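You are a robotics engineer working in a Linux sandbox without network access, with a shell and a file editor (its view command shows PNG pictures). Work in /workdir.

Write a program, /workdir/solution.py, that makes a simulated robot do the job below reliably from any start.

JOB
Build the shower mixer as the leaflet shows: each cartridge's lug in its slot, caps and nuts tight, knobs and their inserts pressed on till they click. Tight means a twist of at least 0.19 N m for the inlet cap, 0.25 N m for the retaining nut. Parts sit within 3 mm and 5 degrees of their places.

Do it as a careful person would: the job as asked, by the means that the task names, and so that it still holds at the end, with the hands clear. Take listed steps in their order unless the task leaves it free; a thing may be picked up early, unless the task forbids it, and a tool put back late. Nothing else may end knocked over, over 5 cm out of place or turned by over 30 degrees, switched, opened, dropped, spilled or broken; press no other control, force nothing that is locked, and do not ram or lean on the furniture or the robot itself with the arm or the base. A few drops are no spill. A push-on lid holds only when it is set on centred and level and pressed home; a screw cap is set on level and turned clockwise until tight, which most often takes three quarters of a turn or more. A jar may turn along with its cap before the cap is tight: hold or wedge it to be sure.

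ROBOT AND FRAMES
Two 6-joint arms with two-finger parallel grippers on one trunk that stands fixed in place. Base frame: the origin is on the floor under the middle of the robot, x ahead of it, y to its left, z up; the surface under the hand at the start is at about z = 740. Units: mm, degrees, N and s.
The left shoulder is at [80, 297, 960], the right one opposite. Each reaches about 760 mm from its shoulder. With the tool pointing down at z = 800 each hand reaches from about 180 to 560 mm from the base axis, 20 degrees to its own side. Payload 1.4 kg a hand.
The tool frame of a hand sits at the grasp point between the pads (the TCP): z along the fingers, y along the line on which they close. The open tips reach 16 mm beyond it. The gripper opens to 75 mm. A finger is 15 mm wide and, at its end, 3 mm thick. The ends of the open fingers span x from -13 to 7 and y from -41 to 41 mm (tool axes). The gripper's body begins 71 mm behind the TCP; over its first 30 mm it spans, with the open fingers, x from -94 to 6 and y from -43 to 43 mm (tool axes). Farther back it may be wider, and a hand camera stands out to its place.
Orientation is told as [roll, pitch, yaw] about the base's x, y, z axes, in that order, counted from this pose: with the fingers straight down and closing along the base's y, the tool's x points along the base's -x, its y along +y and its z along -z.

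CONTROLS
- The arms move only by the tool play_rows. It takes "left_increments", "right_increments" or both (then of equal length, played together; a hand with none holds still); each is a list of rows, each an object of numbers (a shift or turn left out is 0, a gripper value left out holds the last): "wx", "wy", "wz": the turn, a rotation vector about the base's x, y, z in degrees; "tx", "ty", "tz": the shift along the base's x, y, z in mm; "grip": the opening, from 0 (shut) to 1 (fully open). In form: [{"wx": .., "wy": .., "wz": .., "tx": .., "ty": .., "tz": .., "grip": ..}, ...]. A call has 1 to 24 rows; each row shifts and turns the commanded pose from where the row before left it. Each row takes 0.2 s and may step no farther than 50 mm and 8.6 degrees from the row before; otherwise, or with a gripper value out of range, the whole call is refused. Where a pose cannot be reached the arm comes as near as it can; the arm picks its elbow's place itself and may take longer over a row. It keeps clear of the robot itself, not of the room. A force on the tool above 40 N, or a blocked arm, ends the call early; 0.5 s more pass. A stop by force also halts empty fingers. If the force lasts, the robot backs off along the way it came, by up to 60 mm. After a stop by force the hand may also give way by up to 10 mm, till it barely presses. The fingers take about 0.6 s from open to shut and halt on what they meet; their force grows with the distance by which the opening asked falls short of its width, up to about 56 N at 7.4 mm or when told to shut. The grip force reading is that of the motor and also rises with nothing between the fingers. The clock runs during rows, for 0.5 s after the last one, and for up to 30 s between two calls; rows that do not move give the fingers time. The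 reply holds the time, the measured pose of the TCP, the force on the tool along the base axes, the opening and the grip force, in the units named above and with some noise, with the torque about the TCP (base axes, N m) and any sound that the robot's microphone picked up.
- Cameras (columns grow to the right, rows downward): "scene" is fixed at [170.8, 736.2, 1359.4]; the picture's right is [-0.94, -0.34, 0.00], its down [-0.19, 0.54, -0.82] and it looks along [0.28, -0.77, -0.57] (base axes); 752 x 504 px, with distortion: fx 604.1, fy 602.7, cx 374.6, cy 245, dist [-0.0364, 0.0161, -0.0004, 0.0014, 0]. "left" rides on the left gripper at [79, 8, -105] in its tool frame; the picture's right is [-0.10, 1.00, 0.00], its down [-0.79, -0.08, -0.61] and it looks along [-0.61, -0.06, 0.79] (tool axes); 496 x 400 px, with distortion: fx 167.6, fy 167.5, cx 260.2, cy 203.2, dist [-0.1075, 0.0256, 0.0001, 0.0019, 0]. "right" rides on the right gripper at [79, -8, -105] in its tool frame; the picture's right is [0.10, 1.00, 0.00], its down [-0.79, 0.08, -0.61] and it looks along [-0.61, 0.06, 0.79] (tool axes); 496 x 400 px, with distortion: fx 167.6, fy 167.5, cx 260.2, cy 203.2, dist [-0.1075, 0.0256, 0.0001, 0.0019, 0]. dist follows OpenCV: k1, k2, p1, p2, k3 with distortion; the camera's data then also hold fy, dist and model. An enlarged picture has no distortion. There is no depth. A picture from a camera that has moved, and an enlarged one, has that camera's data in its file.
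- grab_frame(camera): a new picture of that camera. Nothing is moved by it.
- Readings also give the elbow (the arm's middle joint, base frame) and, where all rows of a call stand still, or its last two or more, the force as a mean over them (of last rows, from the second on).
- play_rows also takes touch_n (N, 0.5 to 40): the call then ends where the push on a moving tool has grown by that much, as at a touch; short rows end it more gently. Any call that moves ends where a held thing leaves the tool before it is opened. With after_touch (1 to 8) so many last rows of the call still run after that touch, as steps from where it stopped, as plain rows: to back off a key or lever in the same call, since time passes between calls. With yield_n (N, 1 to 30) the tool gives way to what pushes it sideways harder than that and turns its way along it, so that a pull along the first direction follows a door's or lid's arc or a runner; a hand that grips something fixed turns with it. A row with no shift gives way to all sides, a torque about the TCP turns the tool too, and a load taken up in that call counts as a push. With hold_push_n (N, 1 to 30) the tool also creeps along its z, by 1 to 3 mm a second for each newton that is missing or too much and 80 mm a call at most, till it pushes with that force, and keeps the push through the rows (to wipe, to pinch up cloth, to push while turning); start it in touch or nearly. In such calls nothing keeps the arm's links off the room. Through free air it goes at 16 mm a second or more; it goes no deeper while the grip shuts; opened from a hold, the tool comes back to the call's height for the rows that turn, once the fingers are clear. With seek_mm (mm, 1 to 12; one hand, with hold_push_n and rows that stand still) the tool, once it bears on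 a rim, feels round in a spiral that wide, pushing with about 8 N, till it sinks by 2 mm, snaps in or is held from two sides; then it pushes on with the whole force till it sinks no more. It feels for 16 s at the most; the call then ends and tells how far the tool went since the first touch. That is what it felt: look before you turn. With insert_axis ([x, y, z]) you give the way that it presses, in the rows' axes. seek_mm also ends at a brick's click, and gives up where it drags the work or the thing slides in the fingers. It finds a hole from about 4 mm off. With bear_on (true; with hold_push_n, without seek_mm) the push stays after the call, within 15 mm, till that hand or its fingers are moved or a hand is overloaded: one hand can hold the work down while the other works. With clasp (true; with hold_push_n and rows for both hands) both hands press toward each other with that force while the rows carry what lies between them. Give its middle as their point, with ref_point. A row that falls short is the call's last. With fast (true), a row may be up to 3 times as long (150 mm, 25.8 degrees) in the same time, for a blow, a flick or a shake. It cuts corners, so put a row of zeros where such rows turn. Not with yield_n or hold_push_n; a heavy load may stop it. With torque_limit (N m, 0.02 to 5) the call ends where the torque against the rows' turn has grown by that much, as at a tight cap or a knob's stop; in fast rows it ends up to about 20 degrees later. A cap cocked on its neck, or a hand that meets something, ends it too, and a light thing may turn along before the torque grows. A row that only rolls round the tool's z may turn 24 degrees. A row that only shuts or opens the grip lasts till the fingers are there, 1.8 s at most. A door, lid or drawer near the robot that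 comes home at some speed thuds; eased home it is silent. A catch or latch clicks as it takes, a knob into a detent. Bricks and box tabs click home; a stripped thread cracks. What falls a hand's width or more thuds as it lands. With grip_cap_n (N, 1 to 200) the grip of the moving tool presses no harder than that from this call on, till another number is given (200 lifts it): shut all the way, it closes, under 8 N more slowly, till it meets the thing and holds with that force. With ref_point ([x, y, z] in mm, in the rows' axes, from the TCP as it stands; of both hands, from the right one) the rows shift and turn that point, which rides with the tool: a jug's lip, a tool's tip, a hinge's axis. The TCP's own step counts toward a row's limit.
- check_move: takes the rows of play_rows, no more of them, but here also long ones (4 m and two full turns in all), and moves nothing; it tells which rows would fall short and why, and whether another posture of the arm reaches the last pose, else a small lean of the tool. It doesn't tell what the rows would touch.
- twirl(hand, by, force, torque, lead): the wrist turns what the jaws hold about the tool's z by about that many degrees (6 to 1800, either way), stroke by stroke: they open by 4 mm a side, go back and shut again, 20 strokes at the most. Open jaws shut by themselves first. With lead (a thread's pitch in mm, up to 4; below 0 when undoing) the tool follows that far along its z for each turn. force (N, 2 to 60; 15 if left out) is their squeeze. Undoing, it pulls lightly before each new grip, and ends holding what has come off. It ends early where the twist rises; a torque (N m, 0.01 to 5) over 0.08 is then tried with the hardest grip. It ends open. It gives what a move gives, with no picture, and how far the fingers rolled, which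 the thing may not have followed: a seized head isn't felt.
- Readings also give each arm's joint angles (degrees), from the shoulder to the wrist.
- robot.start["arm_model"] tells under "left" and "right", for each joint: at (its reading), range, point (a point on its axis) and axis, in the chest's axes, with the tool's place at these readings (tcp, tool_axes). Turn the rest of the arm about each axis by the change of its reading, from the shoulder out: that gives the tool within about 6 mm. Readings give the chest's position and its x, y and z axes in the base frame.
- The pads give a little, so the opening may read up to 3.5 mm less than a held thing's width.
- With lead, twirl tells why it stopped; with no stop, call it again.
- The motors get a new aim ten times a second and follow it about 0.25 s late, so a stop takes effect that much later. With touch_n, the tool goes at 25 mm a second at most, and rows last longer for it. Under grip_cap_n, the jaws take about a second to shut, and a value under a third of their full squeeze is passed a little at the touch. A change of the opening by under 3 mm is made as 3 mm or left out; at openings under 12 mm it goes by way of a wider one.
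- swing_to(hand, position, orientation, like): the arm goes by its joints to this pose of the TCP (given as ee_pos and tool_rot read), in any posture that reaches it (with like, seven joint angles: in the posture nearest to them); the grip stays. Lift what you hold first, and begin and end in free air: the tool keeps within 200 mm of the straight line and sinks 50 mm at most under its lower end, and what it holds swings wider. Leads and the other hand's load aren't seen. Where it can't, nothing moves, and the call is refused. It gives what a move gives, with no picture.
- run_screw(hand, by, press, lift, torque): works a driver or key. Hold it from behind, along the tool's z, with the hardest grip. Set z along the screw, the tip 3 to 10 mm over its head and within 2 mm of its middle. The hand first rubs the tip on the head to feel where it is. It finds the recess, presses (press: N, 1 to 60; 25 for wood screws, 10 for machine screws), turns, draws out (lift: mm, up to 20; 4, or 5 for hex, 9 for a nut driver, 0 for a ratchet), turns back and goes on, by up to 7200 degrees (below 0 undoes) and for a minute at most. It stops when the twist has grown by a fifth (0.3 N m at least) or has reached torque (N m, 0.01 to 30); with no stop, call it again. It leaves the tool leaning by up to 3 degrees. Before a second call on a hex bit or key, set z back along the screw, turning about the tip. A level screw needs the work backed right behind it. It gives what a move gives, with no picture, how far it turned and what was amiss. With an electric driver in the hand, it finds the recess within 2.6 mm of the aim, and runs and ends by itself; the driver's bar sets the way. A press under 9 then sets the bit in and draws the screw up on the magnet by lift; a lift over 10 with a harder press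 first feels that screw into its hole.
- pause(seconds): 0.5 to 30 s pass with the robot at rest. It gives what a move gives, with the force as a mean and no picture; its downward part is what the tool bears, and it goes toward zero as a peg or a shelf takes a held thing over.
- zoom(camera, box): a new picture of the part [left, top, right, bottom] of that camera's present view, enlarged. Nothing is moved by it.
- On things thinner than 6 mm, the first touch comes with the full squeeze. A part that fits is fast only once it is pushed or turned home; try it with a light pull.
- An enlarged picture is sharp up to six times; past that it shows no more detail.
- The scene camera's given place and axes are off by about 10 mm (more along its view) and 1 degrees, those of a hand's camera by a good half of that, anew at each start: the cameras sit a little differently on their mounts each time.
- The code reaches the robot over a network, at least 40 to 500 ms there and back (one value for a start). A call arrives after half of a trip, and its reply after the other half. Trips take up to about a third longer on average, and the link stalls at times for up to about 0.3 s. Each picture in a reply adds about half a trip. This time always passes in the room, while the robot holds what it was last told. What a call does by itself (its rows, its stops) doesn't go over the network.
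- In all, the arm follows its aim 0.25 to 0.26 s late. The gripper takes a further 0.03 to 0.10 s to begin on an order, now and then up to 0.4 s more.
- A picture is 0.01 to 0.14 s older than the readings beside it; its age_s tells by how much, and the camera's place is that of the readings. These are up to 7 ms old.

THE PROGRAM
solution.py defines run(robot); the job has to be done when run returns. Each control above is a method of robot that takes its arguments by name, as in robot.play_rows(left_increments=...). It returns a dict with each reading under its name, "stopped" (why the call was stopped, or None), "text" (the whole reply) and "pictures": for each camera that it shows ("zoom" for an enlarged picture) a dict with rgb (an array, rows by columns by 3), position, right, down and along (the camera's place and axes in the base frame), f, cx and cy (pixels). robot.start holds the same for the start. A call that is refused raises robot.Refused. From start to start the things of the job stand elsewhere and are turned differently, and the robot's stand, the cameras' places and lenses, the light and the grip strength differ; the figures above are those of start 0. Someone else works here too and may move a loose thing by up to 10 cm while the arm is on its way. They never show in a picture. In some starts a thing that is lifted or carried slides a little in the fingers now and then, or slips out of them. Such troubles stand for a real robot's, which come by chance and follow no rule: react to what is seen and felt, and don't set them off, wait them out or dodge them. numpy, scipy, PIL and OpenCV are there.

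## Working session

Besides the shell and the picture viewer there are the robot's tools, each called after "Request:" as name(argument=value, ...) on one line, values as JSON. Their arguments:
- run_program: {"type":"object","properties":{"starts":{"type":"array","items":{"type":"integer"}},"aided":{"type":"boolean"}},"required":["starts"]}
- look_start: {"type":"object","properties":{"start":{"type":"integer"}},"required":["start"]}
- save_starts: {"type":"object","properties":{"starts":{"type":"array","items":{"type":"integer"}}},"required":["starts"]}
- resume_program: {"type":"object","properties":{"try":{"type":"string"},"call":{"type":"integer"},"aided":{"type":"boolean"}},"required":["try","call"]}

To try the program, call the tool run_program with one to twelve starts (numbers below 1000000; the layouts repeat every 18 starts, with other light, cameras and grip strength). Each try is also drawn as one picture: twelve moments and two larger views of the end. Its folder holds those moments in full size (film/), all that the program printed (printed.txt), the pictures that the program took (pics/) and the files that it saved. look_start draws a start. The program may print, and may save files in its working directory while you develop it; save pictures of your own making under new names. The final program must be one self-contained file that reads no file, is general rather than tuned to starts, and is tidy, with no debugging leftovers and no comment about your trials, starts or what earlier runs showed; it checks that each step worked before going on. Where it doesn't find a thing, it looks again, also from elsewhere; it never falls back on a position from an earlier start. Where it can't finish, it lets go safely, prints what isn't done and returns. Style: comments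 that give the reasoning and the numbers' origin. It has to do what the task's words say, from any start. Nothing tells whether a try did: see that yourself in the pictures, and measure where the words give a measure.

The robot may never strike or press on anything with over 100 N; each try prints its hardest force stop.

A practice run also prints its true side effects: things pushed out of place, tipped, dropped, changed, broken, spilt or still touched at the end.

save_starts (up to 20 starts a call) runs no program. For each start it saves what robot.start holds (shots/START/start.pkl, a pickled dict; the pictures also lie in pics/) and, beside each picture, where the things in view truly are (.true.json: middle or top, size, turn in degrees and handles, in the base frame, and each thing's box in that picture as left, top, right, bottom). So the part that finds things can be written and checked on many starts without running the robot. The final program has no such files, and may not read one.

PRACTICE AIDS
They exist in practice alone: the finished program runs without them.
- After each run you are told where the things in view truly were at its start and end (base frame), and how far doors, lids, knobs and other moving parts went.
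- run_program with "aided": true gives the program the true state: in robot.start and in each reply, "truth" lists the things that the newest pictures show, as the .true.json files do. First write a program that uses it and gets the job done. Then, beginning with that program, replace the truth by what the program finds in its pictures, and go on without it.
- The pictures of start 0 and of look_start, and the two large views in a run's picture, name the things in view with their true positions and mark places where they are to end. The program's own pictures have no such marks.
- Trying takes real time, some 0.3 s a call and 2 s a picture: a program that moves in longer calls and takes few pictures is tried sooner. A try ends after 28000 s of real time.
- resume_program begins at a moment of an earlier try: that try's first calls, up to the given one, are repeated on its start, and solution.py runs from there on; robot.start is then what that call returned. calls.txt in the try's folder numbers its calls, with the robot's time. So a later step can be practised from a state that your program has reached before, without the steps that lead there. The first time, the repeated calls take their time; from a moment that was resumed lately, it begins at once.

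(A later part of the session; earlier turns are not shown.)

```bash
cd /workdir; ls; wc -l src/*.py; ls dev; ls runs | tail -8
```

```text
__pycache__
dev
old
pics
runs
shots
solution.py
src
start0
tmp
  136 src/01_geometry.py
  332 src/02_vision.py
  136 src/03_models.py
  312 src/04_hand.py
  168 src/05_survey.py
  295 src/06_bench.py
  383 src/07_skills.py
  174 src/08_job.py
 1936 total
base.py
build.sh
bundle.py
c1.py
dbg.py
e1.py
e2.py
e3.py
e4.py
e5.py
e6.py
edge.py
edit.py
exp_cal.py
exp_cal2.py
exp_cal3.py
exp_hold.py
exp_ring.py
kin.py
lg.sh
lib.py
m1.py
m10.py
m11.py
m12.py
m13.py
m14.py
m2.py
m3.py
m4.py
m5.py
m6.py
m7.py
m8.py
m9.py
mk.sh
mont.py
mot.py
show.py
show.sh
x.py
037_start0
038_start0
039_start0
039_start1
039_start2
040_start0
040_start1
040_start2
```

```bash
cd /workdir; cat src/01_geometry.py src/02_vision.py
```

```text
import itertools
from collections import namedtuple
from contextlib import suppress

import cv2
import numpy as np
from scipy.spatial import ConvexHull
from scipy.spatial.transform import Rotation

# ---------------------------------------------------------------------------------------------
# Geometry. Lengths are in mm, angles in degrees.
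# ---------------------------------------------------------------------------------------------

EX, EY, EZ = np.eye(3)
TOOL_DOWN = np.diag([-1.0, 1.0, -1.0])      # the tool's axes at roll = pitch = yaw = 0


def unit(v):
    return v / (np.linalg.norm(v, axis=-1, keepdims=True) + 1e-12)


def wrap(angle):
    return (angle + 180.0) % 360.0 - 180.0


def rot(vector):
    """The matrix of a rotation vector."""
    return cv2.Rodrigues(np.radians(np.asarray(vector, float)))[0]


def rot_vector(matrix):
    return Rotation.from_matrix(matrix).as_rotvec(degrees=True)


def rot_between(a, b):
    """The shortest rotation that takes the direction a to b."""
    axis = np.cross(a, b)
    return rot(unit(axis) * np.degrees(np.arctan2(np.linalg.norm(axis), a @ b)))


def tool_axes(yaw, lean):
    """The tool heading toward `yaw`, its fingers `lean` ahead of straight down, closing level."""
    return rot(yaw * EZ) @ rot(-lean * EY) @ TOOL_DOWN


class Pose:
    """A rigid placement: a @ b chains two, and calling one maps points."""

    def __init__(self, p=(0, 0, 0), R=None):
        self.p = np.array(p, float)
        self.R = np.eye(3) if R is None else R

    def __matmul__(self, other):
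        return Pose(self(other.p), self.R @ other.R)

    def __call__(self, points):
        return np.asarray(points, float) @ self.R.T + self.p

    def inverse(self):
        return Pose(-self.p @ self.R, self.R.T)

    def shifted(self, shift):
        return Pose(self.p + shift, self.R)

    def moved(self, twist, pivot=None):
        """Turned by twist[3:] about the pivot (its own origin if none), shifted by twist[:3]."""
        pivot = self.p if pivot is None else pivot
        turn = rot(twist[3:])
        return Pose(pivot + turn @ (self.p - pivot) + twist[:3], turn @ self.R)

    def twist_to(self, other):
        return np.r_[other.p - self.p, rot_vector(other.R @ self.R.T)]


def upright(p, yaw=0.0):
    return Pose(p, rot(yaw * EZ))


def yaw_of(pose):
    """The heading of a part or of the tool: both have their y axis level and to their left."""
    return np.degrees(np.arctan2(-pose.R[0, 1], pose.R[1, 1]))


def tilt_of(pose):
    return np.degrees(np.arccos(np.clip(pose.R[2, 2], -1, 1)))


def corners_of(low, high):
    return np.array(list(itertools.product(*zip(low, high))), float)


# The arm, from robot.start["arm_model"]: the first axis stands at FOOT, the shoulder lies 20 mm
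# out from it, then come upper arm, forearm, the link to the wrist's centre, and the hand, whose
# TCP lies 43 mm beside the last axis. The elbow reads 13.76 when it is straight.
FOOT = {"left": np.array([60.0, 300.0, 960.0]), "right": np.array([60.0, -300.0, 960.0])}
SHOULDER, UPPER_ARM, FOREARM, WRIST, HAND, HAND_OFFSET = 20.0, 264.0, 252.3, 73.9, 167.0, 43.0
ELBOW_STRAIGHT = 13.76


def arm_angles(side, pose):
    """The six joint angles that put the tool at a base-frame pose, or stretch it toward there."""
    x, z = pose.R[:, 0], pose.R[:, 2]
    centre = pose.p - HAND * z - HAND_OFFSET * x - FOOT[side]
    azimuth = np.arctan2(centre[1], centre[0])
    out = np.array([np.cos(azimuth), np.sin(azimuth), 0.0])
    pitch = np.arctan2(z @ out, -z[2])
    r = centre @ out - WRIST * np.sin(pitch) - SHOULDER
    h = centre[2] + WRIST * np.cos(pitch)
    cos_bend = (r * r + h * h - UPPER_ARM ** 2 - FOREARM ** 2) / (2 * UPPER_ARM * FOREARM)
    bend = np.arccos(np.clip(cos_bend, -1, 1))
    upper = np.arctan2(r, h) - np.arctan2(FOREARM * np.sin(bend), UPPER_ARM + FOREARM * np.cos(bend))
    swing = np.arcsin(z[1] * out[0] - z[0] * out[1])
    ahead = np.cos(pitch) * out + np.sin(pitch) * EZ
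    spin = np.arctan2(np.cross(ahead, x) @ z, -ahead @ x)
    angles = np.degrees([azimuth, upper, bend, np.pi - pitch - upper - bend, swing, spin])
    return angles + ELBOW_STRAIGHT * np.array([0, 0, 1, -1, 0, 0])


def arm_chain(side, q):
    """A point on each joint's axis, the axes, and the tool's pose, for the joint angles q."""
    heading = rot(q[0] * EZ)
    across = heading[:, 1]
    slope = q[1] + q[2] - ELBOW_STRAIGHT
    shoulder = FOOT[side] + SHOULDER * heading[:, 0]
    elbow = shoulder + UPPER_ARM * rot(q[1] * across)[:, 2]
    wrist = elbow + FOREARM * rot(slope * across)[:, 2]
    R = rot((slope + q[3] + ELBOW_STRAIGHT - 180) * across) @ heading @ TOOL_DOWN
    centre, fifth = wrist + WRIST * R[:, 2], -R[:, 0]
    R = rot(q[4] * fifth) @ R
    sixth = -R[:, 2]
    R = rot(q[5] * sixth) @ R
    return (np.array([FOOT[side], shoulder, elbow, wrist, centre, centre]),
            np.array([EZ, across, across, across, fifth, sixth]),
            Pose(centre + HAND * R[:, 2] + HAND_OFFSET * R[:, 0], R))


# ---------------------------------------------------------------------------------------------
# Shapes, and laying their edges on a picture.
# ---------------------------------------------------------------------------------------------

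class Shape:
    """Cylinders and convex blocks that hide things, and circles and lines that show as edges."""

    def __init__(self):
        self.cylinders = []     # (foot, axis, radius, height, whether its outline is an edge)
        self.blocks = []        # one row (outward normal, offset) for each face
        self.circles = []       # (centre, axis, radius)
        self.lines = []         # (from, to)

    def lathe(self, steps, marks=(), at=(0, 0, 0), axis=EZ, edges=True):
        """Adds a turned piece: steps are (radius, from, to), marks further circles (radius, at)."""
        at = np.array(at, float)
        self.cylinders += [(at + low * axis, axis, r, high - low, edges) for r, low, high in steps]
        if edges:
            rims = {(r, z) for r, low, high in steps for z in (low, high)}
            self.circles += [(at + z * axis, axis, r) for r, z in sorted(rims) + list(marks)]
        return self

    def block(self, corners):
        self.blocks.append(np.unique(np.round(ConvexHull(corners).equations, 6), axis=0))
        return self

    def box(self, low, high, edges=True):
        corners = corners_of(low, high)
        if edges:
            self.lines += [(corners[i], corners[i | bit])
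                           for i in range(8) for bit in (1, 2, 4) if not i & bit]
        return self.block(corners)

    def add(self, other, pose=Pose(), edges=True):
        R = pose.R
        self.cylinders += [(pose(c), R @ a, r, h, e and edges) for c, a, r, h, e in other.cylinders]
        for faces in other.blocks:
            normals = faces[:, :3] @ R.T
            self.blocks.append(np.c_[normals, faces[:, 3] - normals @ pose.p])
        if edges:
            self.circles += [(pose(c), R @ a, r) for c, a, r in other.circles]
            self.lines += [(pose(a), pose(b)) for a, b in other.lines]
        return self

    def _spans(self, start, step, grow):
        """For each solid, grown by `grow`: where the lines start + t * step enter and leave it."""
        for foot, axis, radius, height, _ in self.cylinders:
            offset = start - foot
            z, dz = offset @ axis, step @ axis + 1e-9
            a = (step * step).sum(-1) - dz * dz + 1e-6
            b = (offset * step).sum(-1) - z * dz
            disc = b * b - a * ((offset * offset).sum(-1) - z * z - (radius + grow) ** 2)
            root = np.sqrt(np.maximum(disc, 0))
            t0, t1 = (-grow - z) / dz, (height + grow - z) / dz
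            yield (np.maximum((-b - root) / a, np.minimum(t0, t1)),
                   np.minimum((-b + root) / a, np.maximum(t0, t1)))
        for faces in self.blocks:
            rate = step @ faces[:, :3].T + 1e-9
            t = (grow - faces[:, 3] - start @ faces[:, :3].T) / rate
            yield np.where(rate < 0, t, -np.inf).max(-1), np.where(rate > 0, t, np.inf).min(-1)

    def hides(self, points, eye, grow=-0.25):
        """Which points the shape hides from the eye. It shrinks a little to spare its own edges."""
        hidden = np.zeros(len(points), bool)
        for enter, leave in self._spans(points, eye - points, grow):
            hidden |= np.maximum(enter, 0) < np.minimum(leave, 1)
        return hidden

    def distance(self, points):
        """How far each point lies outside the shape."""
        nearest = np.full(len(points), 1e3)
        for foot, axis, radius, height, _ in self.cylinders:
            offset = points - foot
            z = offset @ axis
            beside = np.sqrt(np.maximum((offset * offset).sum(1) - z * z, 0)) - radius
            beyond = np.maximum(-z, z - height)
            outside = np.hypot(np.maximum(beside, 0), np.maximum(beyond, 0))
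            nearest = np.minimum(nearest, outside + np.minimum(np.maximum(beside, beyond), 0))
        for faces in self.blocks:
            nearest = np.minimum(nearest, (points @ faces[:, :3].T + faces[:, 3]).max(1))
        return nearest

    def edges(self, eye, gap):
        """Points about `gap` apart on the edges that the eye sees, and the edges' directions."""
        points, tangents, lines = [], [], list(self.lines)
        for foot, axis, radius, height, outlined in self.cylinders:
            if outlined:
                toward = eye - foot - ((eye - foot) @ axis) * axis
                cos = min(radius / np.linalg.norm(toward), 1.0)
                beside = np.sqrt(1 - cos * cos) * np.cross(axis, unit(toward))
                for sign in (1, -1):
                    start = foot + radius * (cos * unit(toward) + sign * beside)
                    lines.append((start, start + height * axis))
        for centre, axis, radius in self.circles:
            count = max(16, int(2 * np.pi * radius / gap))
            angle = np.arange(count)[:, None] * 2 * np.pi / count
            u = unit(np.cross(axis, EY if abs(axis[1]) < 0.9 else EX))
            v = np.cross(axis, u)
            points.append(centre + radius * (np.cos(angle) * u + np.sin(angle) * v))
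            tangents.append(np.cos(angle) * v - np.sin(angle) * u)
        for start, end in lines:
            count = max(1, int(np.linalg.norm(end - start) / gap))
            points.append(start + (np.arange(count)[:, None] + 0.5) / count * (end - start))
            tangents.append(np.tile(unit(end - start), (count, 1)))
        points, tangents = np.vstack(points), np.vstack(tangents)
        seen = ~self.hides(points, eye)
        return points[seen], tangents[seen]


class Picture:
    """An enlarged picture (so without distortion). The camera's axes: right, down, along.

    `fingers` is the gripper's shape in the camera's frame, `wood` the tints of the table's top.
    """

    def __init__(self, data, camera, fingers=None, wood=(0, 0, 0)):
        self.rgb = np.asarray(data["rgb"], np.float32)
        self.f, self.centre = data["f"], np.array([data["cx"], data["cy"]])
        self.size = np.array(self.rgb.shape[1::-1])
        self.camera, self.fingers, self.wood = camera, fingers or Shape(), wood
        self._cache = {}

    def pixels(self, points):
        local = (np.asarray(points, float) - self.camera.p) @ self.camera.R
        return self.centre + self.f * local[..., :2] / np.maximum(local[..., 2:], 1.0)

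    def rays(self, pixels):
        flat = (np.asarray(pixels, float) - self.centre) / self.f
        return unit(np.concatenate([flat, np.ones_like(flat[..., :1])], -1) @ self.camera.R.T)

    def shows(self, points, margin=3):
        uv, local = self.pixels(points), self.camera.inverse()(points)
        shown = (local[:, 2] > 20) & np.all((uv > margin) & (uv < self.size - 1 - margin), axis=1)
        shown[shown] = ~self.fingers.hides(local[shown], np.zeros(3), 1.0)
        return shown

    def detail(self, point):
        """Pixels to the millimetre there."""
        return self.f / np.linalg.norm(point - self.camera.p)

    def normals(self, points, tangents):
        """Where edge points fall in the picture, and the directions across the edges there."""
        uv = self.pixels(points)
        along = unit(self.pixels(points + 0.1 * tangents) - uv)
        return uv, np.stack([-along[..., 1], along[..., 0]], -1)

    @staticmethod
    def sample(image, uv):
        grid = np.asarray(uv, np.float32).reshape(-1, uv.shape[-2], 2)
        values = cv2.remap(image, grid, None, cv2.INTER_LINEAR, borderMode=cv2.BORDER_REPLICATE)
        return values.reshape(uv.shape[:-1] + image.shape[2:])

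    def tints(self):
        """The logs of red over green, of green over blue and of green, at each pixel."""
        if "tints" not in self._cache:
            logs = np.log(cv2.GaussianBlur(self.rgb, (0, 0), 0.8) + 10)
            self._cache["tints"] = np.dstack([-np.diff(logs, axis=2), logs[..., 1]])
        return self._cache["tints"]

    def tints_at(self, points):
        """Taken over those of the table's wood, so that the camera's colour cast drops out."""
        return self.sample(self.tints(), self.pixels(points)) - self.wood

    def gradients(self, blur):
        """Colour gradients. Taking the root evens out the grain between light and dark."""
        if blur not in self._cache:
            smooth = cv2.GaussianBlur(np.sqrt(self.rgb + 8), (0, 0), blur)
            self._cache[blur] = [cv2.Sobel(smooth, -1, *d, scale=1 / 8) for d in ((1, 0), (0, 1))]
        return self._cache[blur]

    def nearest_edges(self, uv, normals, spread):
        """How far along each normal the likeliest edge lies, and how sure that is (0 to 1)."""
        step = max(0.5, spread / 3)
        offsets = np.arange(-9, 10) * step
        along = np.stack([-normals[:, 1], normals[:, 0]], 1)[:, None]
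        across = normals[:, None]
        at = uv[:, None] + offsets[:, None] * across
        gx, gy = (sum(self.sample(g, at + k * along) for k in (-1.5, 0, 1.5)) / 3
                  for g in self.gradients(0.8 if spread < 2.5 else 1.5))
        power = np.maximum(np.linalg.norm(gx * across[..., :1] + gy * across[..., 1:], axis=2)
                           - np.linalg.norm(gx * along[..., :1] + gy * along[..., 1:], axis=2), 0)
        before, here, after = power[:, :-2], power[:, 1:-1], power[:, 2:]
        where = offsets[1:-1] + step * np.clip(
            0.5 * (before - after) / np.minimum(before - 2 * here + after, -1e-6), -0.5, 0.5)
        clear = here ** 2 / (here ** 2 + GRAIN ** 2) * np.sqrt(np.minimum(here / (6 * GRAIN), 1))
        weight = clear * ((here >= before) & (here > after)) * np.exp(-0.5 * (where / spread) ** 2)
        total = weight.sum(1)
        return (weight * where).sum(1) / (total + 1e-9), total / (total + 0.25)

    def edge_maps(self):
        """For eight directions: how clearly an edge runs across that direction at each pixel."""
        if "maps" not in self._cache:
            gx, gy = self.gradients(1.0)
            maps = []
            for angle in np.arange(8) * np.pi / 8:
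                c, s = float(np.cos(angle)), float(np.sin(angle))
                power = np.maximum(np.linalg.norm(gx * c + gy * s, axis=2)
                                   - 1.5 * np.linalg.norm(gy * c - gx * s, axis=2), 0)
                maps.append(cv2.GaussianBlur(power / (power + GRAIN), (0, 0), 1.2))
            self._cache["maps"] = np.array(maps)
        return self._cache["maps"]

    def place_scores(self, points, tangents, shifts):
        """How well the edge points lie on edges when all are moved by each of the shifts."""
        bins = self._bins(self.normals(points, tangents)[1])
        local = ((points - self.camera.p) @ self.camera.R)[:, None] + shifts @ self.camera.R
        uv = np.rint(self.centre + self.f * local[..., :2] / local[..., 2:]).astype(int)
        uv = np.clip(uv, 0, self.size - 1)
        return self.edge_maps()[bins[:, None], uv[..., 1], uv[..., 0]].mean(0)

    @staticmethod
    def _bins(normals):
        return np.round(np.arctan2(normals[:, 1], normals[:, 0]) * 8 / np.pi).astype(int) % 8

    def shift_scores(self, uv, normals, reach):
        """How well the edge points lie on edges when all are shifted by up to `reach` pixels."""
        maps = np.pad(self.edge_maps(), ((0, 0), (reach, reach), (reach, reach)))
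        scores = np.zeros((2 * reach + 1, 2 * reach + 1), np.float32)
        for b, (x, y) in zip(self._bins(normals), np.round(uv).astype(int)):
            scores += maps[b, y:y + 2 * reach + 1, x:x + 2 * reach + 1]
        return scores / len(uv)


GRAIN = 0.12    # the gradient that the cameras' grain and the wood's figure reach on their own


class Fit:
    """Lays a shape's edges on pictures, starting from a pose with a known covariance.

    The covariance is that of a twist about `pivot`. `cover` is a shape, in the pictures' frame,
    behind which edges are ignored. Gives pose, twist, information (the inverse covariance that
    the pictures alone yield), count (of edge points) and support (the share found on an edge).
    """

    def __init__(self, pictures, shape, pose, covariance, pivot, cover=None):
        self.pictures, self.shape, self.start = pictures, shape, pose
        self.pivot, self.cover = pivot, cover or Shape()
        self.covariance, self.prior = covariance, np.linalg.inv(covariance)
        self.twist, self.information = np.zeros(6), np.zeros((6, 6))
        self.support, self.count = 0.0, 0

    @property
    def pose(self):
        return self.start.moved(self.twist, self.pivot)

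    def _edges(self, picture, gap):
        """The shape's visible edge points, `gap` pixels apart, in its own frame."""
        pose, eye = self.pose, picture.camera.p
        points, tangents = self.shape.edges(pose.inverse()(eye), gap / picture.detail(pose.p))
        keep = picture.shows(pose(points))
        keep[keep] = ~self.cover.hides(pose(points[keep]), eye, 1.0)
        return points[keep], tangents[keep]

    def _slopes(self, picture, points):
        """How the points' pixels change with the twist."""
        arm = points - self.pivot - self.twist[:3]
        moves = [np.tile(e, (len(points), 1)) for e in np.eye(3)]
        moves += [np.radians(np.cross(e, arm)) for e in np.eye(3)]
        uv = picture.pixels(points)
        return np.stack([(picture.pixels(points + 0.01 * m) - uv) / 0.01 for m in moves], -1)

    def search(self, tries=1):
        """Slides the edges over the first picture, for an error too large for refine.

        With several tries it also varies what a slide cannot mend, such as distance and roll.
        """
        picture = self.pictures[0]
        points, tangents = self._edges(picture, 5)
        if len(points) < 10:
            return self
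        slopes = self._slopes(picture, self.pose(points))
        slide = slopes.mean(0)
        spread = slide @ self.covariance @ slide.T
        gain = self.covariance @ slide.T @ np.linalg.inv(spread)
        reach = int(np.clip(3 * np.sqrt(np.linalg.eigvalsh(spread)[-1]), 4, 120))
        shifts = np.stack(np.meshgrid(*[np.arange(-reach, reach + 1)] * 2), -1)
        unlikely = np.einsum("...i,ij,...j", shifts, np.linalg.inv(spread), shifts)
        values, vectors = np.linalg.eigh(self.covariance - gain @ slide @ self.covariance)
        root = vectors * np.sqrt(np.maximum(values, 0))
        modes = root @ np.linalg.svd((slopes - slide).reshape(-1, 6) @ root, False)[2][:2].T
        steps = np.linspace(-2, 2, tries) if tries > 1 else [0]
        best = -np.inf
        for amounts in itertools.product(steps, steps):
            twist = modes @ amounts
            pose = self.start.moved(twist, self.pivot)
            seen = picture.shows(pose(points))
            if seen.sum() < 10:
                continue
            scores = picture.shift_scores(
                *picture.normals(pose(points[seen]), tangents[seen] @ pose.R.T), reach)
            # The penalty only breaks ties: three standard deviations cost about a twentieth.
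            scores = scores * seen.mean() - 0.005 * (unlikely + np.dot(amounts, amounts))
            if scores.max() > best:
                best = scores.max()
                self.twist = twist + gain @ shifts.reshape(-1, 2)[scores.argmax()]
        return self

    def refine(self, spreads=(4, 2.5, 1.6, 1.1)):
        """Pulls each edge point to the nearest edge, within a shrinking spread of pixels."""
        for spread in spreads:
            edges = [self._edges(picture, 3) for picture in self.pictures]
            self.count = sum(len(points) for points, _ in edges)
            if self.count < 10:
                self.support = 0.0
                return self
            for _ in range(4):
                rows, misses, weights, pose = [], [], [], self.pose
                for picture, (points, tangents) in zip(self.pictures, edges):
                    if len(points):
                        uv, normals = picture.normals(pose(points), tangents @ pose.R.T)
                        miss, weight = picture.nearest_edges(uv, normals, spread)
                        slopes = self._slopes(picture, pose(points))
                        rows.append(np.einsum("ni,nij->nj", normals, slopes))
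                        misses.append(miss)
                        weights.append(weight)
                rows, miss, weight = map(np.concatenate, (rows, misses, weights))
                # Neighbouring points share their errors (chamfers, highlights), so together
                # they count as no more than 60 measurements of 0.7 pixels each.
                trust = weight * min(1.0, 60 / (weight.sum() + 1e-9)) / 0.7 ** 2
                self.information = rows.T @ (rows * trust[:, None])
                self.twist = self.twist + np.linalg.solve(
                    self.information + self.prior,
                    rows.T @ (trust * miss) - self.prior @ self.twist)
            self.support = weight.mean()
        return self


def spread_of(shift, turn):
    """The covariance of a twist with these standard deviations along and about x, y and z."""
    return np.diag(np.r_[np.broadcast_to(shift, 3), np.broadcast_to(turn, 3)].astype(float) ** 2)
```

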